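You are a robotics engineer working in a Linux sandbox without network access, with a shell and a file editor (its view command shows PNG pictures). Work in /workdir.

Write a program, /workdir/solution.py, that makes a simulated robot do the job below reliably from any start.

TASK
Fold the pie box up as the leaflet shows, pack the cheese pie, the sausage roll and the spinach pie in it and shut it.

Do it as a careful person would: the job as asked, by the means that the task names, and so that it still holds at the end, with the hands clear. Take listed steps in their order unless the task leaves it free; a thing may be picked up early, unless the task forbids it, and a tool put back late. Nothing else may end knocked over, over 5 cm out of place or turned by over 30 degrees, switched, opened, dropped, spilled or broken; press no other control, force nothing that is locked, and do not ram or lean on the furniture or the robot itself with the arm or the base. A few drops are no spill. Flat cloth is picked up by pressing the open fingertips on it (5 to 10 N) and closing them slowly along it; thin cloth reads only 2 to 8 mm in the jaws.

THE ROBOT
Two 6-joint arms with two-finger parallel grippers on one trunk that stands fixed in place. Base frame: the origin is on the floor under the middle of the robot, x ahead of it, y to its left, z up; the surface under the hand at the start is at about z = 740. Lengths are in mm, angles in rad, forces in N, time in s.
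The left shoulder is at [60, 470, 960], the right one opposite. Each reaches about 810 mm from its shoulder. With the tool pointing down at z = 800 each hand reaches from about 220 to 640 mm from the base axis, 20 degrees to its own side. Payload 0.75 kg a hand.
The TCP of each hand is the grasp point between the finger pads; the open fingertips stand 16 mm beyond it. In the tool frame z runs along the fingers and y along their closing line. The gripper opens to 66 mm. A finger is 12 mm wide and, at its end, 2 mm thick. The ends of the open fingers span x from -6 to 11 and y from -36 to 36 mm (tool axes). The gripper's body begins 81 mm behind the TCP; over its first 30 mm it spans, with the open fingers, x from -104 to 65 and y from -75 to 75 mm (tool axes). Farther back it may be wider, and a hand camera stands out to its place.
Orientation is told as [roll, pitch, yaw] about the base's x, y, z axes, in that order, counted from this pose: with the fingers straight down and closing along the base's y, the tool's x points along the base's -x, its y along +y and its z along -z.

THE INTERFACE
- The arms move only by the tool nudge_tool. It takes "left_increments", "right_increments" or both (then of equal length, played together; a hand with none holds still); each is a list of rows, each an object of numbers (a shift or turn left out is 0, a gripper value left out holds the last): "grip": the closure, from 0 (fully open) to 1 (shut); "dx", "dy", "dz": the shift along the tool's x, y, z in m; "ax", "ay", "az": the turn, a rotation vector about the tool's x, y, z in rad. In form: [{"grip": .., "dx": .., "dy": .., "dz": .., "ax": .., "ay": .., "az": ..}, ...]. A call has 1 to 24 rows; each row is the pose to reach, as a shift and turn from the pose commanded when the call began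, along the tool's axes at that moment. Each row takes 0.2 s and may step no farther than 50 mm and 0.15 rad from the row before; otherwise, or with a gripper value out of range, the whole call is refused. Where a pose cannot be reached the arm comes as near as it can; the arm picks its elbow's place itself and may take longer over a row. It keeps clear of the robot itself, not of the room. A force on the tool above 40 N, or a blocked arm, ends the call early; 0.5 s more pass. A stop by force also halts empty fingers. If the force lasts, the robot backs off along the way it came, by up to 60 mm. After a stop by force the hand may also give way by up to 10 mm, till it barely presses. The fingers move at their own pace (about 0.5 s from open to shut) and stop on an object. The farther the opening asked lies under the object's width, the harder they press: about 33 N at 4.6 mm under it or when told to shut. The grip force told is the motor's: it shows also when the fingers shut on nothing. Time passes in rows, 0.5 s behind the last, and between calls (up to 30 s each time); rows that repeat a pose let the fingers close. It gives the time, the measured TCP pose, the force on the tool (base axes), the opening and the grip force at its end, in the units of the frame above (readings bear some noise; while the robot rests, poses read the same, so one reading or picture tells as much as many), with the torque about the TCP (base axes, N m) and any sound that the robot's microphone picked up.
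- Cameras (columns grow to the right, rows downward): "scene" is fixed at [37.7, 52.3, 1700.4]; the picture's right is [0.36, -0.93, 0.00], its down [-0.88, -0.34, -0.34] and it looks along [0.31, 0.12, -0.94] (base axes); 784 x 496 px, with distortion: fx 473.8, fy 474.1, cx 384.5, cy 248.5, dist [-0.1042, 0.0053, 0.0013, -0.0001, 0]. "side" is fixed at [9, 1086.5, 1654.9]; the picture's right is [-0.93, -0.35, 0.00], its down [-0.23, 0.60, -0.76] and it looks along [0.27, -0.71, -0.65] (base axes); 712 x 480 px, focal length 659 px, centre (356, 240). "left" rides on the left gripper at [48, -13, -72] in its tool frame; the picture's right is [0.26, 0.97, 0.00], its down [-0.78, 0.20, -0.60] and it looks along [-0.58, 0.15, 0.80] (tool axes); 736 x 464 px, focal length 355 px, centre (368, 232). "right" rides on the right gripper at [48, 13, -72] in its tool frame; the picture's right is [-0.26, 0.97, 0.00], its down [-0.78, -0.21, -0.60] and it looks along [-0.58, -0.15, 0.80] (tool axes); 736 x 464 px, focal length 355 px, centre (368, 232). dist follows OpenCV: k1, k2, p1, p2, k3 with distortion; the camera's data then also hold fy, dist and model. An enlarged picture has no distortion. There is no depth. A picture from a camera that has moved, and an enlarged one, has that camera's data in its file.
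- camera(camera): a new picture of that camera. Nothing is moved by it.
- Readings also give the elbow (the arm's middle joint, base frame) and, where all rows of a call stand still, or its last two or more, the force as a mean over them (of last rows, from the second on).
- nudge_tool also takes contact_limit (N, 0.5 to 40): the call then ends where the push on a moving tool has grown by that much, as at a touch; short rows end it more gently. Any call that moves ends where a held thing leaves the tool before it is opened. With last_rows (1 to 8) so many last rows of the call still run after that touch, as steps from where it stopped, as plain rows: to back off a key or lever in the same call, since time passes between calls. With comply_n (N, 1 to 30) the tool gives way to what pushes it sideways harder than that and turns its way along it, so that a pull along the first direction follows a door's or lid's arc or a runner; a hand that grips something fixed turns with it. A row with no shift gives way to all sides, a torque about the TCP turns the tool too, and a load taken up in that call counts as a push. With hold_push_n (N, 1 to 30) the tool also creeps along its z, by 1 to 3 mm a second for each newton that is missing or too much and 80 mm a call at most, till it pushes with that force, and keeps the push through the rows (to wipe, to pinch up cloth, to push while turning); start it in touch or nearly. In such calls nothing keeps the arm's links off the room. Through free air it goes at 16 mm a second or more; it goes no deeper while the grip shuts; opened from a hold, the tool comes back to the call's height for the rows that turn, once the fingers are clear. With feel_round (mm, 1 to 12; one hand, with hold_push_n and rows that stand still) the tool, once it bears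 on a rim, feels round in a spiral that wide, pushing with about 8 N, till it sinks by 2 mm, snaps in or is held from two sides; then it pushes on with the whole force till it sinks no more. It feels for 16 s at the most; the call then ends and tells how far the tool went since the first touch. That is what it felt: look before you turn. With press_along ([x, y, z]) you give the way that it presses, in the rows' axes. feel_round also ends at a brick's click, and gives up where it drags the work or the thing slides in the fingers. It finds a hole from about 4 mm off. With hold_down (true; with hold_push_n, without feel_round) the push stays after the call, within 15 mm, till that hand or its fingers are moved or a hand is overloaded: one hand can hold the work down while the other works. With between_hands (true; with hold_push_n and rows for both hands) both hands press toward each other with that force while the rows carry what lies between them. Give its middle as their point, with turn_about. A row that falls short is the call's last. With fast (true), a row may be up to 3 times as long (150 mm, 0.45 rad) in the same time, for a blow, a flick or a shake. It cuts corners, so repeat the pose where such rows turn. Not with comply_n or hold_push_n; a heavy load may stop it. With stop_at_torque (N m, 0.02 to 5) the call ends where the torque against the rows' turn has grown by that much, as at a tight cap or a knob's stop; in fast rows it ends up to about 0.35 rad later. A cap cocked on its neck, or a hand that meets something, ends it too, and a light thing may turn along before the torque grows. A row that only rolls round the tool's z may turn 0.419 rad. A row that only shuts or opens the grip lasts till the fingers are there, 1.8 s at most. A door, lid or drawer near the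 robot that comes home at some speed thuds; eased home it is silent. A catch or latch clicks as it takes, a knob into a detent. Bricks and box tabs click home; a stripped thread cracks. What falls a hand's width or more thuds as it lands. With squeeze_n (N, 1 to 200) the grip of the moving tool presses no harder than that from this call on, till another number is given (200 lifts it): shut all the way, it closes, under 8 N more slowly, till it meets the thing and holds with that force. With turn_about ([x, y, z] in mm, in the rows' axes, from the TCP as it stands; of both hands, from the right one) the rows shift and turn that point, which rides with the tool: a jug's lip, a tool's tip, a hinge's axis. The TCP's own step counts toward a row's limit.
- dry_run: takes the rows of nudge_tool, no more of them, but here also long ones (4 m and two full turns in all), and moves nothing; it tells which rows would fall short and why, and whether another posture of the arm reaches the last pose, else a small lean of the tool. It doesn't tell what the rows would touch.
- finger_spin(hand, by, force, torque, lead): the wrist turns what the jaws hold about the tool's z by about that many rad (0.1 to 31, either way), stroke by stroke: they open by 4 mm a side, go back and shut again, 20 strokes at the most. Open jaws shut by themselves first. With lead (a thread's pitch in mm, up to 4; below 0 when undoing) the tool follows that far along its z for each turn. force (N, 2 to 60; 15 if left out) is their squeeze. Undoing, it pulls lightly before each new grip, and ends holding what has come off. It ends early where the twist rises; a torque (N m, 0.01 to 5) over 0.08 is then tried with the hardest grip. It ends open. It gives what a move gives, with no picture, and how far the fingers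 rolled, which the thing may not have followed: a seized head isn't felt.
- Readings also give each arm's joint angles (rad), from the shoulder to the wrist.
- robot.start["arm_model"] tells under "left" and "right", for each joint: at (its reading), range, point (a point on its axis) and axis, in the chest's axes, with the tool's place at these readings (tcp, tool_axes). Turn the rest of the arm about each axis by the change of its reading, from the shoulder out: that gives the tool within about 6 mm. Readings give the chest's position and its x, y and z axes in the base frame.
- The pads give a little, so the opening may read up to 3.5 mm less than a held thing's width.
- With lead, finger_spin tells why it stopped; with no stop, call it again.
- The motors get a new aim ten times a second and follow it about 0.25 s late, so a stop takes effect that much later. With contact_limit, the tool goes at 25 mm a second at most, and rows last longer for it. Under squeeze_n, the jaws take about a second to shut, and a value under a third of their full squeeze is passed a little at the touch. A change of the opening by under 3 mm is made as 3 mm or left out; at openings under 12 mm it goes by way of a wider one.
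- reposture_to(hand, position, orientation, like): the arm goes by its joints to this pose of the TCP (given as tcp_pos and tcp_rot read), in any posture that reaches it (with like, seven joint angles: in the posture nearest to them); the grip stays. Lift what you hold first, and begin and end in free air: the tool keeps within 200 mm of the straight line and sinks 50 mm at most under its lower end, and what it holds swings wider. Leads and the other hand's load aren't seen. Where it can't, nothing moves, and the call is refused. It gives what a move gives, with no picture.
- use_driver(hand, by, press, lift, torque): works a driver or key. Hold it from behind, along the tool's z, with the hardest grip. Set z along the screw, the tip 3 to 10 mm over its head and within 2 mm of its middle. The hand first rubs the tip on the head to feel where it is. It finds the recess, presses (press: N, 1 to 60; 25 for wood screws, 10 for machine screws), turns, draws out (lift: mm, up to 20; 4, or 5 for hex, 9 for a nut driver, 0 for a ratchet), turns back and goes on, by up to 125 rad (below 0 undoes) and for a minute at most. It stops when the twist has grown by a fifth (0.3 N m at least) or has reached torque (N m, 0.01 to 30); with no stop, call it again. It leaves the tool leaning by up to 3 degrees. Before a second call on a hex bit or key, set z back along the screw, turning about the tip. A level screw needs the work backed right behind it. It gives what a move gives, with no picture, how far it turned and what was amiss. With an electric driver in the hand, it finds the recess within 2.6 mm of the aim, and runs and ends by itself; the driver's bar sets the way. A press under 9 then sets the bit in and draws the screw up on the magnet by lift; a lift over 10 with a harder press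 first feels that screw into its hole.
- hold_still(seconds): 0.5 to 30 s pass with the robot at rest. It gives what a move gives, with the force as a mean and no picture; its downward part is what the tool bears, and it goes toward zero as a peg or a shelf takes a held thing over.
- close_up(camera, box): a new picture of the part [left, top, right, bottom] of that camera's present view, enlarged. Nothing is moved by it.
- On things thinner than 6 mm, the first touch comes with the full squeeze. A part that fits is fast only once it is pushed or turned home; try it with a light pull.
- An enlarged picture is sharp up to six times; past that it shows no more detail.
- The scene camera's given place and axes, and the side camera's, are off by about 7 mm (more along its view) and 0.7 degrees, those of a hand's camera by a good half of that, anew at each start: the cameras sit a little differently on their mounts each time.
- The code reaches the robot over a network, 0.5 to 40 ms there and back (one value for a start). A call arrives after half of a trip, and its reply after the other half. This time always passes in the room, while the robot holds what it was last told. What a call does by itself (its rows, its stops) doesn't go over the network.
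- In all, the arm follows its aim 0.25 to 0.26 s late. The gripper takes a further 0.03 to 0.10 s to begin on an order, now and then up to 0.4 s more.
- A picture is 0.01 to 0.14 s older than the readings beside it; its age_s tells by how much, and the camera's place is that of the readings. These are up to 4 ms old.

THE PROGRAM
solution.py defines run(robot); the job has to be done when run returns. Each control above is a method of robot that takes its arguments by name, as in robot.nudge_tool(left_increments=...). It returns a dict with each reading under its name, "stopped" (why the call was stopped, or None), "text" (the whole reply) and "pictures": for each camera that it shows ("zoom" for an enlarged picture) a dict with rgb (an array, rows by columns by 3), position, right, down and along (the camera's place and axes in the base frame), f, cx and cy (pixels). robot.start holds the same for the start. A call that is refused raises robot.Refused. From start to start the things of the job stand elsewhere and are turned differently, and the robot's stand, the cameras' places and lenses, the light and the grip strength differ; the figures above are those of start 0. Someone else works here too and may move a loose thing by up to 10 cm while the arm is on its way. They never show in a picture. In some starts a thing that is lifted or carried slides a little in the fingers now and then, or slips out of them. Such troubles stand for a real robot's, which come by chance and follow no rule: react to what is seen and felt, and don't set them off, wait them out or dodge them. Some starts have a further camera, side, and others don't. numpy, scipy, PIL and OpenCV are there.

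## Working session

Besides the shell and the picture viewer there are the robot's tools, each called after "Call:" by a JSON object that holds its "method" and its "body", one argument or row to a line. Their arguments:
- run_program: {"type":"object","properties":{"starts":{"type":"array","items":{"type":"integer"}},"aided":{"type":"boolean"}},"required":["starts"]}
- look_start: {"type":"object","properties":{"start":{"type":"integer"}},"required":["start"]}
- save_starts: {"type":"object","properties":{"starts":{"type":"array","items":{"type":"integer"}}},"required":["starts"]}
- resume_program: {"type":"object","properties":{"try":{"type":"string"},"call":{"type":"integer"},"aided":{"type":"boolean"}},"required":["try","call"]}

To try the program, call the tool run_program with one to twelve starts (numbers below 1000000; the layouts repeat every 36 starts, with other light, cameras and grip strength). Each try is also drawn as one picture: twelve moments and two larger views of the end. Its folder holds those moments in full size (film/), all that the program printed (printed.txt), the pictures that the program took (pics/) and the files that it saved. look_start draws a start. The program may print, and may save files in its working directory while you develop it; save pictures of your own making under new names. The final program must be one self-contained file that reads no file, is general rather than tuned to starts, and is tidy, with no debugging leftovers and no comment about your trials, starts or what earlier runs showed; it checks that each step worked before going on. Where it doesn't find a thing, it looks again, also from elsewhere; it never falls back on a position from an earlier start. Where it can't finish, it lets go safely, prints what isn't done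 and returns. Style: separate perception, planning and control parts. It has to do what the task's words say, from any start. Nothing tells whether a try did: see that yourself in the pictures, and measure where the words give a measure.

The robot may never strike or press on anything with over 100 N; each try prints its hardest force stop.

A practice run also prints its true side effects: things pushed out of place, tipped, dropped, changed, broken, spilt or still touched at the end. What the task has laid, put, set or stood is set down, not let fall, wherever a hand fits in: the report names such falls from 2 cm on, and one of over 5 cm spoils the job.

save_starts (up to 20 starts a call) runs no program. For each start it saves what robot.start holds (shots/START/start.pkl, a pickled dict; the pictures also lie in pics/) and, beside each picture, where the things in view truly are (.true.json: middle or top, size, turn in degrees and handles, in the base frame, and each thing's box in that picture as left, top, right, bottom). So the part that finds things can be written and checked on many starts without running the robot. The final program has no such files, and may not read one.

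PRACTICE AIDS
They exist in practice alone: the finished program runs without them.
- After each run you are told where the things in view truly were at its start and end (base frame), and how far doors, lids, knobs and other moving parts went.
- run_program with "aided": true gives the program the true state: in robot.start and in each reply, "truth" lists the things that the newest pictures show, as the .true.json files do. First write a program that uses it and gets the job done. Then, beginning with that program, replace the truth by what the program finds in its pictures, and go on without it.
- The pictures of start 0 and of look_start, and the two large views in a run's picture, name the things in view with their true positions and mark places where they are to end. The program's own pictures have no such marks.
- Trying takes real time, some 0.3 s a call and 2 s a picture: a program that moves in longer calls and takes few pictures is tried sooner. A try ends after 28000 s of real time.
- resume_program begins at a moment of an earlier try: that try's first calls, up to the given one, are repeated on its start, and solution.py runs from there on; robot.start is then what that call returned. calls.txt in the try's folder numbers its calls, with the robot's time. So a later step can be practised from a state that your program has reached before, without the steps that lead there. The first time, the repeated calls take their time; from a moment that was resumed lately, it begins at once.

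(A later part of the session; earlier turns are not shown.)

```bash
cd /workdir && cat src/d_space.py src/e_motion.py
```

```text
OPEN = 66.0
OTHER = {"left": "right", "right": "left"}
ROOM = {"table": block(170, 900, -900, 900, 700, TABLE, 3000), "deck": block(-400, 184, -800, 800, 760, 838, 25)}
FOREARM = block(-32, 32, -32, 32, -20, 320, 40)


@lru_cache(None)
def gripper_parts(width):
    """The parts of the gripper in its tool frame."""
    parts = {}
    for name, s in (("plus", 1), ("minus", -1)):
        def cut(x0, x1, y0, y1, back):
            return (x0, x1, *sorted((s * (width / 2 + y0), s * (width / 2 + y1))), TIP[2] - back)

        parts[name + " finger"] = frustum(cut(-24, 21, 4.5, 28, 53), cut(-4.5, 8.5, 0, 2, 0), 12)
        parts[name + " knuckle"] = frustum(cut(-36, 27, 0, 32, 92), cut(-24, 21, 0, 28, 53))
    for name, (x0, x1, y, near, far) in {"rail": (-40, 26, 75, 92, 118), "camera": (26, 62, 25, 84, 112),
                                         "housing": (-117, -30, 23, 108, 158), "wrist": (-32, 32, 32, 118, 230)}.items():
        parts[name] = block(x0, x1, -y, y, TIP[2] - far, TIP[2] - near, 25)
    return parts


def arm_parts(arm, q, width):
    pose = arm.pose(q)
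    parts = {name: part.placed(pose) for name, part in gripper_parts(round(width)).items()}
    joints = arm.chain(q)[2]
    wrist = pose.p - WRIST * pose.R[:, 2]
    z = unit(joints[3] - wrist)
    x = unit(np.cross(z, UP))
    parts["forearm"] = FOREARM.placed(Pose(wrist, np.stack([x, np.cross(z, x), z], 1)))
    return parts


def tool_pose(point, lean, tilt, spin, tip=TIP):
    """The pose that puts a fingertip at the point, the tool's top tilted toward the azimuth lean (all in degrees).

    With no spin, the finger on the tool's +y side is the lower one.
    """
    outward = vec(np.cos(rad(lean)), np.sin(rad(lean)), 0)
    z = -outward * np.sin(rad(tilt)) - UP * np.cos(rad(tilt))
    y = outward * np.cos(rad(tilt)) - UP * np.sin(rad(tilt))
    R = np.stack([np.cross(y, z), y, z], 1) @ turn((0, 0, rad(spin)))
    return Pose(point - R @ tip, R)


class Space:
    """What stands around one arm, to tell how clear of it a posture is."""

    def __init__(self, arm, things, box=None):
        self.arm = arm
        solids = {**ROOM, **things}
        for name, frame in (box.frames() if box else {}).items():
            if frame(PANELS[name].corners)[:, 2].max() > TABLE + 5:
                solids[name] = PANELS[name].solid.placed(frame)
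        self.solids = Solids(solids)

    def nearest(self, q, width, touch=()):
        """The least gap with its part and thing. The fingers may meet what is named in touch."""
        parts = Solids(arm_parts(self.arm, q, width))
        gaps = parts.gaps(self.solids)
        for j, name in enumerate(self.solids.names):
            if name in touch:
                gaps[[part.endswith("finger") for part in parts.names], j] = 99
            elif name.startswith("other"):
                gaps[:, j] -= 10
        i, j = np.unravel_index(gaps.argmin(), gaps.shape)
        return float(gaps[i, j]), parts.names[i], self.solids.names[j]

    def gap(self, q, width, touch=()):
        return self.nearest(q, width, touch)[0]

    def stride(self, a, b):
        """Roughly how far any part of the hand goes from one posture to the other."""
        return norm((b - a) * (550, 550, 400, 170, 230, 120))

    def route(self, start, goal, width, margin=25):
        """Postures to swing through from start to goal, or None."""
        ends = [(q, min(self.gap(q, width) - 2, margin)) for q in (start, goal)]
        least = min([margin] + [gap + 10 for _, gap in ends])
        nodes, known = [start, goal], {}

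        def clear(a, b):
            count = 1 + int(self.stride(a, b) / 18)
            for i in sorted(range(1, count), key=lambda i: -(i & -i)):
                q = a + (b - a) * i / count
                if self.gap(q, width) < min([margin] + [gap + 0.15 * self.stride(q, end) for end, gap in ends]):
                    return False
            return True

        for batch in self.waypoints(start, goal):
            nodes += [q for q in batch if q is not None and self.gap(q, width) > least]
            cost = np.array([[self.stride(a, b) + 60 for b in nodes] for a in nodes])
            while True:
                for (i, j), free in known.items():
                    cost[i, j] = cost[j, i] = cost[i, j] * free
                lengths, before = dijkstra(cost, indices=0, return_predecessors=True)
                if not np.isfinite(lengths[1]):
                    break
                path = [1]
                while path[0] != 0:
                    path.insert(0, before[path[0]])
                for i, j in zip(path, path[1:]):
                    if (i, j) not in known:
                        known[i, j] = known[j, i] = clear(nodes[i], nodes[j])
                    if not known[i, j]:
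                        break
                else:
                    return [nodes[i] for i in path[1:]]
        return None

    def waypoints(self, start, goal):
        """Ever more postures that a route may go by."""
        arm = self.arm
        yield []
        batch = [arm.home if start[4] > 0 else arm.gate(True)]
        for q in (start, goal):
            pose = arm.pose(q)
            back, inward = -pose.R[:, 2], unit((arm.shoulder - pose.p) * (1, 1, 0))
            for shift in (50 * back, 110 * back, 60 * UP, 130 * UP, 200 * UP + 50 * inward, 290 * UP + 110 * inward,
                          110 * back + 110 * UP, 200 * back + 30 * UP, 130 * UP + 150 * arm.side * vec(0, 1, 0)):
                batch.append(arm.solve(pose + shift, q, slack=0.5))
        yield batch
        chance = np.random.default_rng(0)
        for spread in (0.12, 0.25):
            steps = chance.normal(0, spread, (2, 15, 6)) * (1, 1, 1, 1.5, 1.5, 2) - vec(0, spread, 0, 0, 0, 0)
            yield [np.clip(q + step, *arm.comfort(q)) for q, some in zip((start, goal), steps) for step in some]


class Trouble(Exception):
    """A step that did not go as planned."""


STIFFNESS = 2.0


class Motion:
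    """Moves the arms along paths of true tool poses, making up for the joints' sag and friction."""

    def __init__(self, robot):
        self.robot = robot
        self.arms = {h: Arm(h, robot.start) for h in HANDS}
        self.read(robot.start)
        self.aim, self.goal, self.way, self.sure = {}, {}, {}, {}
        for hand in HANDS:
            self.forget(hand)
            self.sure[hand] = False

    def read(self, reply):
        self.reply = reply
        for hand, arm in self.arms.items():
            arm.q = arm.refined(np.array(reply[hand + "_joint angles"])[JOINTS], reply[hand + "_tcp_pos"])
        return reply

    def forget(self, hand):
        """Takes the arm's command to be where the arm is."""
        arm = self.arms[hand]
        self.aim[hand], self.goal[hand], self.way[hand] = arm.nominal(arm.q), arm.q.copy(), np.zeros(6)
        self.sure[hand] = False

    def pose(self, hand):
        return self.arms[hand].pose()

    def meant(self, hand):
        """The pose that the hand was last sent to."""
        return self.arms[hand].pose(self.goal[hand])

    def force(self, hand):
        return np.array(self.reply[hand + "_contact_force"], float)

    def width(self, hand):
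        return self.reply[hand + "_width"]

    def postures(self, hand, poses, tip=TIP, slack=0.06):
        arm, result = self.arms[hand], [self.goal[hand]]
        for pose in poses:
            q = arm.solve(pose, result[-1], tip, slack)
            if q is None:
                raise Trouble("the %s hand cannot reach %s" % (hand, np.round(pose.p)))
            result.append(q)
        return result[1:]

    def command(self, hand, q):
        """The pose to command so that the arm goes on to the posture."""
        arm = self.arms[hand]
        self.way[hand] = np.clip(self.way[hand] + (q - self.goal[hand]) / 0.004, -1, 1)
        self.goal[hand] = q
        low, high = arm.limits.T
        return arm.nominal(np.clip(q - arm.lag(q, self.way[hand]), low + 0.005, high - 0.005))

    def play(self, rows, grip=None, press=None, **options):
        """Plays rows of joint postures, {hand: [q]}; tells why the call was stopped, if it was."""
        count = max(len(r) for r in rows.values())
        for first in range(0, count, 24):
            request, played = {}, {}
            for hand, postures in rows.items():
                played[hand] = [(self.goal[hand], self.aim[hand])]
                for i in range(first, min(first + 24, count)):
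                    q = postures[min(i, len(postures) - 1)]
                    played[hand].append((q, self.within_step(played[hand][-1][1], self.command(hand, q))))
                closures = np.broadcast_to((grip or {}).get(hand), count)[first:]
                request[hand + "_increments"] = [self.row(hand, pose, closure)
                                                 for (_, pose), closure in zip(played[hand][1:], closures)]
                if press is not None:
                    options["press_along"] = (self.aim[hand].R.T @ press).tolist()
            reply = self.read(self.robot.nudge_tool(**request, **options))
            self.follow(played, press, options.get("hold_push_n", 0))
            if reply["stopped"]:
                return reply["stopped"]
        return None

    def follow(self, played, press, push):
        """Works out where the last call has left the commands."""
        stop = self.reply["stopped"] or ""
        on_line = "lies on the row's line" in stop
        for hand, arm in self.arms.items():
            if "force" in stop and not on_line or hand + " hand out of reach" in self.reply["text"]:
                self.forget(hand)
            elif hand in played:
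                now = arm.nominal(arm.q)
                self.aim[hand] = played[hand][-1][1]
                if stop:
                    marks = [pose for _, pose in played[hand]]
                    between = [a.toward(b, s) for a, b in zip(marks, marks[1:]) for s in np.linspace(0, 1, 9)]
                    self.aim[hand] = min(between, key=lambda pose: norm(pose.p - now.p))
                    self.goal[hand], self.sure[hand] = arm.q.copy(), False
                if press is not None:
                    crept = press * ((now.p - arm.nominal(self.goal[hand]).p) @ press)
                    self.aim[hand] += crept + press * push / STIFFNESS
                    q = arm.solve(self.meant(hand) + crept, self.goal[hand], slack=0.3)
                    self.goal[hand], self.sure[hand] = arm.q.copy() if q is None else q, False

    @staticmethod
    def within_step(start, pose):
        shift, angle = start.gap(pose)
        return start.toward(pose, min(1.0, 49 / max(shift, 1e-9), 0.147 / max(angle, 1e-9)))

    def row(self, hand, pose, grip):
        step = self.aim[hand].inverse() @ pose
        values = np.r_[step.p / 1000, turn_vector(step.R)]
        row = {key: float(v) for key, v in zip(("dx", "dy", "dz", "ax", "ay", "az"), values)}
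        if grip is not None:
            row["grip"] = float(grip)
        return row

    def regain(self, hand):
        """In free air: sets the command anew in absolute terms, once it is no longer known exactly."""
        if not self.sure[hand]:
            self.reposture(hand, self.goal[hand])

    def reposture(self, hand, q):
        pose = self.command(hand, q)
        angles = Rotation.from_matrix(pose.R @ FINGERS_DOWN).as_euler("xyz")
        self.read(self.robot.reposture_to(hand=hand, position=pose.p.tolist(), orientation=angles.tolist(),
                                          like=np.insert(q, 2, 0).tolist()))
        self.aim[hand], self.sure[hand] = pose, True

    def line(self, hand, *poses, step=30.0, rest=0, tip=TIP):
        """Postures along straight lines from the present goal through the poses."""
        path, start = [], self.meant(hand)
        for pose in poses:
            shift, angle = start.gap(pose)
            count = max(1, int(np.ceil(max(shift / step, angle / 0.12))))
            path += [start.toward(pose, (i + 1) / count) for i in range(count)]
            start = pose
        return self.postures(hand, path + [start] * rest, tip)

    def swing(self, hand, *goals):
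        """Postures along straight lines in joint space."""
        arm, path = self.arms[hand], []
        start = self.goal[hand]
        for goal in goals:
            marks = [arm.nominal(start + (goal - start) * s) for s in np.linspace(0, 1, 13)]
            gaps = np.array([a.gap(b) for a, b in zip(marks, marks[1:])])
            effort = np.r_[0, np.cumsum(np.maximum(gaps[:, 0] / 38, gaps[:, 1] / 0.125) + 1e-6)]
            count = int(np.ceil(effort[-1]))
            shares = np.interp(np.linspace(0, effort[-1], count + 1)[1:], effort, np.linspace(0, 1, 13))
            path += [start + (goal - start) * s for s in shares]
            start = goal
        return path

    def move(self, hand, *poses, step=30.0, rest=0, grip=None, **options):
        return self.play({hand: self.line(hand, *poses, step=step, rest=rest)}, {hand: grip}, **options)

    def wait(self, seconds):
        self.read(self.robot.hold_still(seconds=seconds))
```

```bash
cd /workdir && cat dev/x0.py dev/x1.py
```

```text
# ---------------------------------------------------------------- dev helpers
import pickle, time
np.set_printoptions(precision=1, suppress=True, linewidth=200)
_LOG=open('log.txt','w')
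def log(*a):
    _LOG.write(' '.join(str(x) for x in a)+'\n'); _LOG.flush()
SH={'front wall':'FW','back wall':'BW','left front ear':'LFE','right front ear':'RFE','left back ear':'LBE','right back ear':'RBE','left outer wall':'LO','right outer wall':'RO','left wall top':'LT','right wall top':'RT','left inner wall':'LI','right inner wall':'RI','lid':'LID','left lid wing':'LW','right lid wing':'RW','tuck flap':'TK'}
def tr(r):
    o=[]
    for t in r.get('truth',[]):
        n=t['name']
        if n=='pie box': o.insert(0,'box(%d,%d,%d,%d)%s'%(*t['centre'][:2],t['centre'][2]-741,t['yaw'],' TILT%d'%t['tilt'] if t['tilt'] else ''))
        elif n.startswith('pie box') and 'now' in t and abs(t['now'])>3.5 and SH.get(n[8:]) not in MUTE: o.append('%s=%d'%(SH.get(n[8:],n[8:]),t['now']))
    return ' '.join(o[:1]+sorted(o[1:]))
_B=[None]; MUTE=set()
HELD=[None]
def truebox(m):
    if HELD[0] is not None: return HELD[0]
    t=[t for t in m.reply['truth'] if t['name']=='pie box']
    if t: _B[0]=on_table(*t[0]['centre'][:2],rad(t[0]['yaw']))
    return _B[0]
def sh(m,h,tag='',off=(2,0,16)):
    B=truebox(m); p=m.pose(h); a=m.meant(h); snd=[l for l in m.reply['text'].split('\n') if any(k in l for k in('sound','click','reach','clear','heard'))]
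    log('%s t%.0f %s tip%s lag%s F%s w%.0f'%(tag,m.reply['time_s'],h[0],B.inverse()(p(off)),B.R.T@(p.p-a.p),B.R.T@m.force(h),m.width(h)),tr(m.reply),(m.reply['stopped'] or '')[:60],*snd)
_CAM={}
def cam(m,c):
    if c not in _CAM: _CAM[c]=m.robot.start['pictures'].get(c) or m.robot.camera(camera=c)['pictures'][c]
    return _CAM[c]
def zoom(m,c,P,half):
    d=cam(m,c)
    R=np.array([d['right'],d['down'],d['along']]); q=R@(np.array(P)-d['position']); H,W=d['rgb'].shape[:2]
    x=d['f']*q[0]/q[2]+d['cx']; y=d['f']*q[1]/q[2]+d['cy']; h=min(d['f']*half/q[2],H/2-1,W/3-1)
    x=np.clip(x,1.5*h,W-1.5*h); y=np.clip(y,h,H-h)
    return m.robot.close_up(camera=c,box=[int(x-h*1.5),int(y-h),int(x+h*1.5),int(y+h)])
def shot(m,cam='side',at=(0,0,50),half=170): return zoom(m,cam,truebox(m)(at),half)
def tool(B,tip,lean,tilt,spin=0.0,off=(2,0,16)):
    """tool in box frame; lean = azimuth (deg) toward which the top leans"""
    l=vec(np.cos(rad(lean)),np.sin(rad(lean)),0); z=-l*np.sin(rad(tilt))-UP*np.cos(rad(tilt)); y=l*np.cos(rad(tilt))-UP*np.sin(rad(tilt))
    R=np.stack([np.cross(y,z),y,z],1)@turn((0,0,rad(spin)))
    return B@Pose(np.array(tip,float)-R@np.array(off,float),R)
half=[(0,-111.5),(5.3,-112.9),(8.7,-116.2),(11,-122.7),(88.5,-122.7),(89.5,-120.8),(118,-119),(143,-105),(143,-64.7),(139,-60),(155.5,-59.4),(155.6,-56.3),(222.3,-53.3),(222.5,-43),(224,-41),(224,-21),(222.5,-19),(222.5,19),(224,21),(224,41),(222.5,43),(222.3,53.3),(155.6,56.3),(155.5,59.4),(139,60),(143,64.8),(143,105),(118,119),(89.5,121),(88,123),(83.5,123.3),(83.7,124.5),(91.7,125.8),(101.3,130),(111.7,137.6),(120,146.3),(128,156.3),(138.1,172),(138.1,212.4),(83.5,232),(83,236.8),(78.7,237),(78.7,273),(76.4,282.5),(71,289.2),(65,293.5),(56.5,295),(0,295)]
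OUT=np.array(half+[(-u,v) for u,v in half[::-1]],float)
def _samp(O,step=4):
    P=[];N=[]
    for a,b in zip(O,np.roll(O,-1,0)):
        L=np.linalg.norm(b-a)
        if L<4: continue
        n=max(1,int(L/step)); t=(b-a)/L
        for k in range(n): P.append(a+(b-a)*(k+.5)/n); N.append([t[1],-t[0]])
    return np.array(P),np.array(N)
def pnp(d,Bx):
    P,N=_samp(OUT); NO=len(P); mc=map_coordinates
    for su in(1,-1):
        for sv in(1,-1):
            S=np.array([(84.6,18.7),(88.1,18.7),(88.1,43.2),(84.6,43.2)])*[su,sv]
            p,n=_samp(S[::-1] if su*sv>0 else S,3); P=np.vstack([P,p]); N=np.vstack([N,n])
    im=cv2.GaussianBlur(d['rgb'].astype(np.float32),(0,0),0.8); s=im.sum(2)+3
    ch=(im[...,0]-im[...,2])/s; dark=cv2.dilate((s<0.55*np.percentile(s,75)).astype(np.uint8),np.ones((5,5),np.uint8)); dark=cv2.morphologyEx(dark,cv2.MORPH_OPEN,np.ones((13,13),np.uint8))
    R0=nearest_rotation(np.array([d['right'],d['down'],d['along']])); t0=np.array(d['position']); B=Bx.R
    X=Bx(np.c_[P,np.full(len(P),1.5)]); X2=X+np.c_[N,np.zeros(len(N))]@B.T; T=np.c_[-N[:,1],N[:,0],np.zeros(len(N))]@B.T
    def pr(x,X):
        q=(X-t0-x[:3])@(R0@turn(x[3:]/200).T).T; return q[:,:2]/np.maximum(q[:,2:],1)*d['f']+[d['cx'],d['cy']]-0.5
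    x=np.zeros(6)
    for rng in(45,35,25,18,12,8,5,4,3,3):
        p=pr(x,X); t=pr(x,X+T)-p; t/=np.linalg.norm(t,axis=1)[:,None]+1e-9; n=np.c_[t[:,1],-t[:,0]]; n*=np.sign(((pr(x,X2)-p)*n).sum(1))[:,None]
        k=np.arange(-rng-2,rng+2.1,0.5); q=p[:,None]+k[None,:,None]*n[:,None]
        pro=mc(ch,[q[...,1],q[...,0]],order=1,cval=np.nan); dk=mc(dark,[q[...,1],q[...,0]],order=0,cval=1)
        g=pro[:,:-4]-pro[:,4:]; g[~np.isfinite(g)|(dk[:,:-4]+dk[:,4:]>0)]=0
        g=g*np.exp(-0.5*(k[2:-2]/rng)**2)
        j=g.argmax(1); ok=(g.max(1)>0.02)&(j>0)&(j<g.shape[1]-1)&(dk[:,dk.shape[1]//2]==0)
        if rng>12: ok[NO:]=False
        jj=np.clip(j,1,g.shape[1]-2); i=np.arange(len(j)); a,b,c=g[i,jj-1],g[i,jj],g[i,jj+1]
        off=k[2:-2][jj]+0.25*(a-c)/np.minimum(a-2*b+c,-1e-9); tg=p+off[:,None]*n
        f=lambda x:np.r_[((pr(x,X[ok])-tg[ok])*n[ok]).sum(1),x/15*max(1,rng/6)*0.3]
        r=least_squares(f,x,loss='cauchy',f_scale=max(0.5,rng/6)); x=r.x
    C=np.linalg.inv(r.jac.T@r.jac)*0.25
    return Pose(t0,R0.T),Pose(t0+x[:3],turn(x[3:]/200)@R0.T),C,ok.sum(),np.median(np.abs(r.fun[:-6]))
def fit_arm(arm,obs):
    S=np.r_[rad([.4,.4,.4,2,2,2]),3,3,3,[.007]*3,2,2,2,[.007]*3]; piv=Pose(arm.shoulder)
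    def put(x):
        x=x*S; arm.offsets=x[:6]; arm.mount=small_pose(x[6:12]); arm.stand=piv@small_pose(x[12:])@piv.inverse()
    def res(x):
        put(x); o=[x]
        for q,rel,true,C in obs:
            c=arm.pose(q)@rel@arm.mount; e=np.r_[true.p-c.p,200*turn_vector(true.R@c.R.T)]
            o.append(np.linalg.solve(np.linalg.cholesky(C+np.eye(6)*0.9**2),e))
        return np.concatenate(o)
    r=least_squares(res,np.zeros(18)); put(r.x); return r
def save_cal(m): return {h:(a.offsets.tolist(),[a.mount.p.tolist(),turn_vector(a.mount.R).tolist()],[a.stand.p.tolist(),turn_vector(a.stand.R).tolist()]) for h,a in m.arms.items()}
def load_cal(m,c):
    for h,a in m.arms.items(): a.offsets=np.array(c[h][0]); a.mount=Pose(c[h][1][0],turn(c[h][1][1])); a.stand=Pose(c[h][2][0],turn(c[h][2][1]))
def parkq(m,h):
    a=m.arms[h]; return a.posture(Pose((330,a.side*430,1020),FINGERS_DOWN))
def park(m,*hs,grip=None): m.play({h:m.swing(h,parkq(m,h)) for h in hs},{h:grip for h in hs})
def calibrate(m):
    B=truebox(m); I=Pose()
    for h in HANDS:
        arm=m.arms[h]; obs=[]; C0=B((0,50,0)); az=deg(np.arctan2(*(arm.shoulder-C0)[1::-1]))
        for spin,dl,tilt in((-190,35,25),(-140,-40,35),(-90,0,5),(-60,45,35),(0,-30,20),(50,10,35)):
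            best=None
            for back in range(0,300,20):
                T=tool(I,(0,0,0),az+dl,tilt,spin); al=T.R@unit((-0.35,0,0.93))
                c=C0+al/al[2]*230+unit((arm.shoulder-C0)*[1,1,0])*back
                T=Pose(c-T.R@vec(48,0,-72),T.R); q=arm.posture(T)
                if arm.ease(q)>0.1 and 250<T.p[0]<520: best=q; break
            if best is None: log('no pose',h,spin); continue
            m.play({h:m.swing(h,best)+[best]},{h:0}); d=m.robot.camera(camera=h)['pictures'][h]
            c0,c,C,n,med=pnp(d,B); log(h,spin,back,best,n,'%.2f'%med,'lag',m.pose(h).p-m.meant(h).p)
            if n>50 and med<0.5: obs.append((arm.q.copy(),arm.nominal(arm.q).inverse()@c0,c,C))
        r=fit_arm(arm,obs); log(h,'off',deg(arm.offsets),'mount',arm.mount.p,'rms %.2f'%np.sqrt(np.mean(r.fun[18:]**2)))
        park(m,h)
    log('CAL=',save_cal(m))
TN={'front wall':'front','back wall':'back','lid':'lid','tuck flap':'tuck'}
for _s in('left','right'): TN.update({_s+' front ear':_s+' front ear',_s+' back ear':_s+' back ear',_s+' outer wall':_s+' outer',_s+' wall top':_s+' top',_s+' inner wall':_s+' inner',_s+' lid wing':_s+' wing'})
_A={}
def truestate(m):
    for t in m.reply.get('truth',[]):
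        if t['name'][8:] in TN: _A[TN[t['name'][8:]]]=t['now']
    return Box(truebox(m),_A)
THINGS={'leaflet':frustum((660,760,-60,400,TABLE),(800,820,-60,400,TABLE+300),40)}
def space(m,h,box=None):
    o=OTHER[h]; return Space(m.arms[h],{**THINGS,**{'other '+n:s for n,s in arm_parts(m.arms[o],m.arms[o].q,m.width(o)).items()}},box or truestate(m))
def near(sp,q,width,lim=6,touch=('table',)):
    parts=Solids(arm_parts(sp.arm,q,width)); g=parts.gaps(sp.solids); o=[]
    for j,n in enumerate(sp.solids.names):
        if n in touch: g[[p.endswith('finger') for p in parts.names],j]=99
        if g[:,j].min()<lim: o.append('%s/%s:%d'%(n.replace(' ','_'),parts.names[g[:,j].argmin()].replace('plus ','+').replace('minus ','-'),g[:,j].min()))
    return o
def sh(m,h,tag='',off=(2,0,16)):
    S=truestate(m); B=S.pose; p=m.pose(h); a=m.meant(h); snd=[l[:150] for l in m.reply['text'].split('\n') if any(k in l for k in('sound','click','reach','clear','heard'))]
    f=lambda v:'[%s]'%' '.join('%.0f'%x for x in v)
    log('%s t%.0f %s tip%s lag%s F%s'%(tag,m.reply['time_s'],h[0],f(B.inverse()(p(off))),f(B.R.T@(p.p-a.p)),f(B.R.T@m.force(h))),tr(m.reply),*near(space(m,h),m.arms[h].q,m.width(h)),(m.reply['stopped'] or '')[:70],*snd)
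    if 'out of reach' in m.reply['text']: raise Trouble('reach')
def run(robot):
    m=Motion(robot); load_cal(m,CAL); robot.camera(camera='scene'); m.wait(0.5)
    try: go(m)
    except Trouble as e: log('TROUBLE',e)
def expect(m,pose=None,**ang): pass
I0=on_table(0,0,0)
def check(m,h,qs,width):
    sp=space(m,h,Box(I0))
    for q in qs:
        g=sp.nearest(q,width,('table',))
        if g[0]<2: raise Trouble('would hit %s at %s'%(g,m.arms[h].pose(q).p))
def goto(m,h,T,grip=None,over=False):
    a=m.arms[h]; q=a.posture(T,slack=0.25,over=over) if isinstance(T,Pose) else T
    if q is None: raise Trouble('unreachable %s'%T.p)
    if q[4]*m.goal[h][4]<0: goto(m,h,a.gate(q[4]>0),grip); m.reposture(h,a.gate(q[4]<0)); log('flip',a.q,m.reply['time_s'])
    m.regain(h); w=m.width(h) if grip is None else max(m.width(h),66*(1-grip)); check(m,h,[q],w)
    r=space(m,h).route(m.goal[h],q,w) or space(m,h).route(m.goal[h],q,w,13)
    if r is None: raise Trouble('no route %s %s'%(space(m,h).nearest(q,w),space(m,h).nearest(m.goal[h],w)))
    return m.play({h:m.swing(h,*r)},{h:grip})
def home(m,h,grip=None): goto(m,h,m.arms[h].home,grip)
def mv(m,h,*P,step=30,rest=0,grip=None,tip=TIP,**k):
    qs=m.line(h,*P,step=step,rest=rest,tip=np.array(tip,float)); check(m,h,qs,m.width(h)); return m.play({h:qs},{h:grip},**k)
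def press(m,h,F=10,rows=6,**k): return m.move(h,m.meant(h),rest=rows,hold_push_n=F,press=-UP,**k)
def lift(m,h,d,**k): return mv(m,h,m.meant(h)+np.array(d,float),**k)
def hold_at(m,h,at,lean,tilt,s,F=10,grip=1):
    B=truebox(m); f=lambda w=12: tool(B,(*at,w),lean,tilt,s)
    goto(m,h,f(30),grip); mv(m,h,f()); press(m,h,F,hold_down=True); sh(m,h,'hold')
def turn2(m,at,vias,F=5,tilt=30,spin=180,lean={'left':40,'right':-105}):
    B=truebox(m)
    def T(h,V,w): return tool(I0,V((*at[h],w))-vec(0,0,TABLE),lean[h],tilt,spin)
    for h in HANDS: goto(m,h,T(h,B,30),1); mv(m,h,T(h,B,12))
    m.play({h:[m.goal[h]]*7 for h in HANDS},hold_push_n=F,press=-UP)
    for h in HANDS: sh(m,h,'down')
    for V in vias:
        n=int(max(B.gap(V)[0],B.gap(V)[1]*200)/12)+1; w={h:m.meant(h)((2,0,16))[2]-TABLE for h in HANDS}
        rows={h:m.postures(h,[T(h,B.toward(V,(i+1)/n),w[h]) for i in range(n)]) for h in HANDS}
        for h in HANDS: check(m,h,rows[h][-1:],0)
        m.play(rows,hold_push_n=F,press=-UP); B=V
        for h in HANDS: sh(m,h,'drag')
    expect(m,vias[-1]); m.play({h:m.line(h,m.meant(h)+vec(0,0,50)) for h in HANDS})
    for h in HANDS: sh(m,h,'off')
def flap(m,h,hinge,lean,tilt,s,of=(2,0,16)):
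    """pose of a finger tip given in polar terms about a hinge"""
    B=truebox(m); o=vec(np.cos(rad(lean)),np.sin(rad(lean)),0); H=vec(*hinge,1)
    return lambda r,a,t=tilt,dz=0,az=lean: tool(B,H+o*r*np.cos(rad(a))+UP*(r*np.sin(rad(a))+dz),az,t,s,of)
def scoop(m,h,hinge,lean,tilt,L,s,over=6,gap=12,hs=(0,12,24,40,54),X=14,R=None):
    of=(2,34 if s==0 else -34,16); f=flap(m,h,hinge,lean,tilt,s,of); inw=-truebox(m).R@vec(np.cos(rad(lean)),np.sin(rad(lean)),0); R=R or L
    goto(m,h,f(L+gap,0,dz=30),0); mv(m,h,f(L+gap,0,dz=9)); press(m,h,2); sh(m,h,'s-down',of)
    w0=m.meant(h)(of)[2]-TABLE-1
    mv(m,h,f(L-over,0,dz=w0),step=3,rest=1,hold_push_n=2,press=-UP,tip=of); sh(m,h,'slid',of)
    T=m.meant(h); arc=lambda c:(R-np.sqrt(R*R-max(c-4,0)**2)+X*(1-np.exp(-c/14))+0.08*c)*inw+c*UP
    for c0,c1 in zip(hs,hs[1:]):
        mv(m,h,*[T+arc(c) for c in np.linspace(c0,c1,4)[1:]],tip=of); sh(m,h,'arc%d'%c1,of)
    return f,of
def path(m,h,f,pts,of=(2,0,16),n=6,**k):
    for a,b in zip(pts,pts[1:]):
        mv(m,h,*[f(*(np.array(a)+(np.array(b)-np.array(a))*(i+1)/n)) for i in range(n)],tip=of,**k); sh(m,h,'at%s'%list(b),of)
def tipshot(m,h,of,half=40):
    s=1 if h=='left' else -1; R=nearest_rotation(np.array([[0.26*s,0.97,0],[-0.78,0.2*s,-0.6],[-0.58,0.15*s,0.8]])); q=R@(np.array(of)-vec(48,-13*s,-72)); x,y=355*q[:2]/q[2]+(368,232)
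    m.robot.close_up(camera=h,box=[int(x-half*1.5),int(y-half),int(x+half*1.5),int(y+half)])
def ramp(a,b,n): return [a+(b-a)*(i+1)/n for i in range(n)]
def bear(m,h,F,tip=TIP,q=None,n=4,**k):
    a=m.arms[h]; return m.play({h:ramp(m.goal[h],a.loaded(a.q if q is None else q,F,np.array(tip,float)),n)},**k)
def unload(m,h,d=(0,0,25)):
    a=m.arms[h]; rows=ramp(m.goal[h],a.q.copy(),2); g=m.goal[h]; m.goal[h]=a.q.copy(); rows+=m.line(h,a.pose()+vec(*d),step=15); m.goal[h]=g; m.play({h:rows})
def hold2(m,h,at,lean,tilt,s,F=20,side=0.25):
    B=truebox(m); f=lambda w: tool(B,(*at,w),lean,tilt,s)
    goto(m,h,f(30),1); mv(m,h,f(3),step=14); d=-UP-side*B.R@vec(np.cos(rad(lean)),np.sin(rad(lean)),0)
    bear(m,h,d*F*0.6,q=m.goal[h]); k=0.8
    for i in range(3):
        bear(m,h,d*F*k,n=2); sh(m,h,'hold%.2f'%k)
        if abs(m.force(h)[2]-F)<3: break
        k+=0.8*(F-m.force(h)[2])/F
def post(m,h,poses,tip=TIP):
    g=m.goal[h]; m.goal[h]=m.arms[h].q.copy()
    try: return m.postures(h,poses,np.array(tip,float))
    finally: m.goal[h]=g
def prime(m,h,name,at,tilt=8,s=0,N=13,down=9,top=52,verbose=0,stepa=4,co=0,sq=0):
    a=m.arms[h]; P=PANELS[name]; B=truebox(m); o=B.R@P.outward; L=(P.corners@P.outward).max()-P.hinge; lean=deg(np.arctan2(P.outward[1],P.outward[0]))
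    of=vec(2,33 if s==0 else -33,16); E=P.outward*(P.hinge+L)+np.abs(P.axis)*at; f=lambda d,z:tool(B,E+P.outward*d+UP*z,lean,tilt,s,of)
    def rel(tag):
        S=truestate(m); p=S.frames()[name].inverse()(m.pose(h)((2,np.sign(of[1])*m.width(h)/2,16)))-E; F=S.frames()[name].R.T@m.force(h)
        log(tag,'t%.1f ang %.1f  r%.1f side%.1f n%.1f  F r%.0f side%.0f n%.0f'%(m.reply['time_s'],S.angles[name],p@P.outward,p@P.axis,p[2],F@P.outward,F@P.axis,F[2]),'w%.1f g%.0f tilt%.0f'%(m.width(h),m.reply[h+'_finger_force'],deg(np.arcsin(-m.pose(h).R[:,2]@o))),S.pose.p[:2],m.reply['stopped'] or '')
    goto(m,h,f(10,25),0); mv(m,h,f(10,1),step=12,tip=of)
    bear(m,h,-UP*down*0.7,of,q=m.goal[h]); rel('down')
    T=m.pose(h); d=(T(of)-B(E))@o+3; qs=post(m,h,[T+o*-d*x for x in np.linspace(0,1,5)],of); F=-UP*down-o*down*0.8
    m.play({h:ramp(m.goal[h],a.loaded(qs[0],F,of),2)+[a.loaded(q,F,of) for q in qs[1:]]}); rel('slid')
    bear(m,h,-UP*down-o*(N+3),of); rel('edge')
    if sq: m.play({h:[m.goal[h]]},{h:1},squeeze_n=sq); rel('squeeze'); of=of*[1,m.width(h)/66,1]
    T=m.pose(h); ang=rad(np.r_[0,np.arange(stepa,top+1,stepa)]); e=lambda t:o*np.cos(t)+UP*np.sin(t)
    rows=[a.loaded(q,-e(t)*N,of) for q,t in zip(post(m,h,[Pose(T(of)+(e(t)-o)*L,turn(np.cross(o,UP)*t*co)@T.R)@Pose(-of) for t in ang],of),ang)]
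    if verbose:
        m.play({h:ramp(m.goal[h],rows[0],3)}); rel('free')
        for i,r in enumerate(rows[1:]):
            m.play({h:[r]}); rel('arc')
            if i==3: m.wait(3); rel('wait')
    else: m.play({h:ramp(m.goal[h],rows[0],2)+rows[1:]}); rel('up')
    if sq: m.play({h:[m.goal[h]]},{h:0},squeeze_n=200)
    unload(m,h,e(rad(top))*25); rel('off')
def onpanel(S,name,p,z,y):
    z=unit(vec(*z)); y=unit(vec(*y)); return S.frames()[name]@Pose(p,np.stack([np.cross(y,z),y,z],1))
def swingpanel(m,h,name,states,n=None,**k):
    """carry the pinched panel through box states"""
    g=states[0].frames()[name].inverse()@m.meant(h); P=[]
    for A,Bx in zip(states,states[1:]):
        c=int(max(abs(A.angles[x]-Bx.angles[x]) for x in PANELS)/5)+1
        for i in range(1,c+1): P.append(Box(A.pose.toward(Bx.pose,i/c),{x:A.angles[x]+(Bx.angles[x]-A.angles[x])*i/c for x in PANELS}).frames()[name]@g)
    return mv(m,h,*P,**k)

def eargrasp(sv,beta,at=(-119,87)):
    z=vec(np.cos(rad(beta)),-sv*np.sin(rad(beta)),0); y=vec(0,0,-sv); R=np.stack([np.cross(y,z),y,z],1); return Pose(vec(at[0],sv*at[1],1)-R@TIP,R)
def interp(rows,step=5):
    o=[]
    for a,b in zip(rows,rows[1:]):
        a=np.array(a,float); b=np.array(b,float); n=int(np.abs(b-a).max()/step)+1; o+=[a+(b-a)*(i+1)/n for i in range(n)]
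    return o
def rollwall(m,wall,beta=27,top=145,dwell=10,end=None,test=None):
    h='left'; sv=1 if wall=='back' else -1; ear='left %s ear'%wall; S=truestate(m); B=S.pose; G=eargrasp(sv,beta)
    T=lambda w,al,dz=2,B=B: Box(B,{wall:w,ear:al}).frames()[ear]@G+vec(0,0,dz)
    of=vec(2,sv*22,16); R=T(0,45).R; low=lambda u,z: Pose(B((u,sv*(87+(-119-u)*0.4),z))-R@of,R)
    goto(m,h,low(-165,30),1/3,over=True); sh(m,h,'pre',of); log(m.arms[h].q)
    mv(m,h,low(-160,7),low(-122,7),step=12,tip=of); sh(m,h,'under',of)
    mv(m,h,T(2,42),step=8,grip=1); mv(m,h,T(2,42),grip=1); sh(m,h,'shut'); shot(m,at=(-100,sv*80,30),half=120)
    sched=[(2,42),(20,36),(45,25),(70,12),(90,0),(110,-10),(135,-22),(top,-22-(top-135)*0.5)]
    for i,j in((0,2),(2,4),(4,6),(6,7)):
        mv(m,h,*[T(*x) for x in interp(sched[i:j+1],6)]); sh(m,h,'roll%d'%sched[j][0])
    m.wait(dwell); sh(m,h,'dwell'); shot(m,at=(-50,0,50),half=200)
    mv(m,h,*[T(*x) for x in interp([sched[-1],(110,-8),(97,0)],6)]); sh(m,h,'back'); expect(m,**{wall:85,ear:0})
    mv(m,h,m.meant(h),rest=2,grip=0.6); sh(m,h,'loose'); B=truebox(m); T=lambda w,al,dz=2,B=B: Box(B,{wall:w,ear:al}).frames()[ear]@G+vec(0,0,dz)
    if end:
        mv(m,h,T(90,0,0)); mv(m,h,T(90,0,0),grip=1)
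        n=int(max(B.gap(end)[0],B.gap(end)[1]*200)/15)+1; mv(m,h,*[T(90,0,B=B.toward(end,(i+1)/n)) for i in range(n)]); expect(m,end); sh(m,h,'drag')
        mv(m,h,m.meant(h),grip=0.6)
    mv(m,h,m.meant(h)@Pose((0,0,-45))); sh(m,h,'free')
def wallgrasp(s,beta=30,u=45,r=42):
    z=vec(s*np.sin(rad(beta)),np.cos(rad(beta)),0); y=vec(0,0,-s); R=np.stack([np.cross(y,z),y,z],1); return Pose(vec(-s*u,-58.5-r,1)-R@TIP,R)
def holdwall(m,side,**k):
    s=SIDES[side]; h=OTHER[side]; S=truestate(m); G=wallgrasp(s,**k); T=S.frames()['front']@G
    goto(m,h,T@Pose((0,0,-45)),0.4); mv(m,h,T,step=15); mv(m,h,T,grip=1); sh(m,h,'pinch')
    H=lambda B,w=90:Box(B,{'front':w}).frames()['front']@G
    mv(m,h,H(S.pose)); sh(m,h,'upright'); return H
def ftool(B,s,u,v,z,az,tilt,hd=-90,of=TIP):
    if s<0: az,hd=180-az,180-hd
    return tool(B,(s*u,v,z),az,tilt,az-90-hd,of)
def run_path(m,h,f,pts,tag='',step=8,of=TIP,**k):
    for a,b in zip(pts,pts[1:]):
        mv(m,h,*[f(*x) for x in interp([a,b],step)],tip=of,**k); sh(m,h,tag+str(list(b)).replace(' ',''),of)
def carry(m,h,H,B1):
    B=truebox(m); n=int(max(B.gap(B1)[0],B.gap(B1)[1]*200)/15)+1; mv(m,h,*[H(B.toward(B1,(i+1)/n))+vec(0,0,2) for i in range(n)],H(B1)); expect(m,B1); sh(m,h,'carry')
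def ears(m,side,dwell=10):
    s=SIDES[side]; h=side; B=truebox(m); f=lambda *x:ftool(B,s,*x)
    P=[(175,90,50,0,52),(130,90,16,0,52),(128,28,16,0,50),(95,12,16,-5,36),(62,20,16,-40,30),(49,35,16,-52,30)]
    goto(m,h,f(*P[0]),1); run_path(m,h,f,P,'be',step=12)
    m.wait(dwell); sh(m,h,'dwell'); shot(m,'scene',(s*70,30,30),110)
    Q=[P[-1],(45,10,30,-45,27),(60,-15,85,-10,27)]
    run_path(m,h,f,Q,step=15); expect(m,**{side+' back ear':85})
    P=[Q[-1],(122,-85,85,15,22),(120,-85,35,15,22),(120,-40,35,15,22),(92,-20,35,10,20),(62,-22,35,10,20),(52,-33,35,15,20)]
    run_path(m,h,f,P,'fe',step=15)
    m.wait(dwell); sh(m,h,'dwell'); shot(m,'scene',(s*70,-30,30),110)
    run_path(m,h,f,[P[-1],(48,-22,50,15,20),(60,-20,100,0,25)],step=15); expect(m,**{side+' front ear':85})
```

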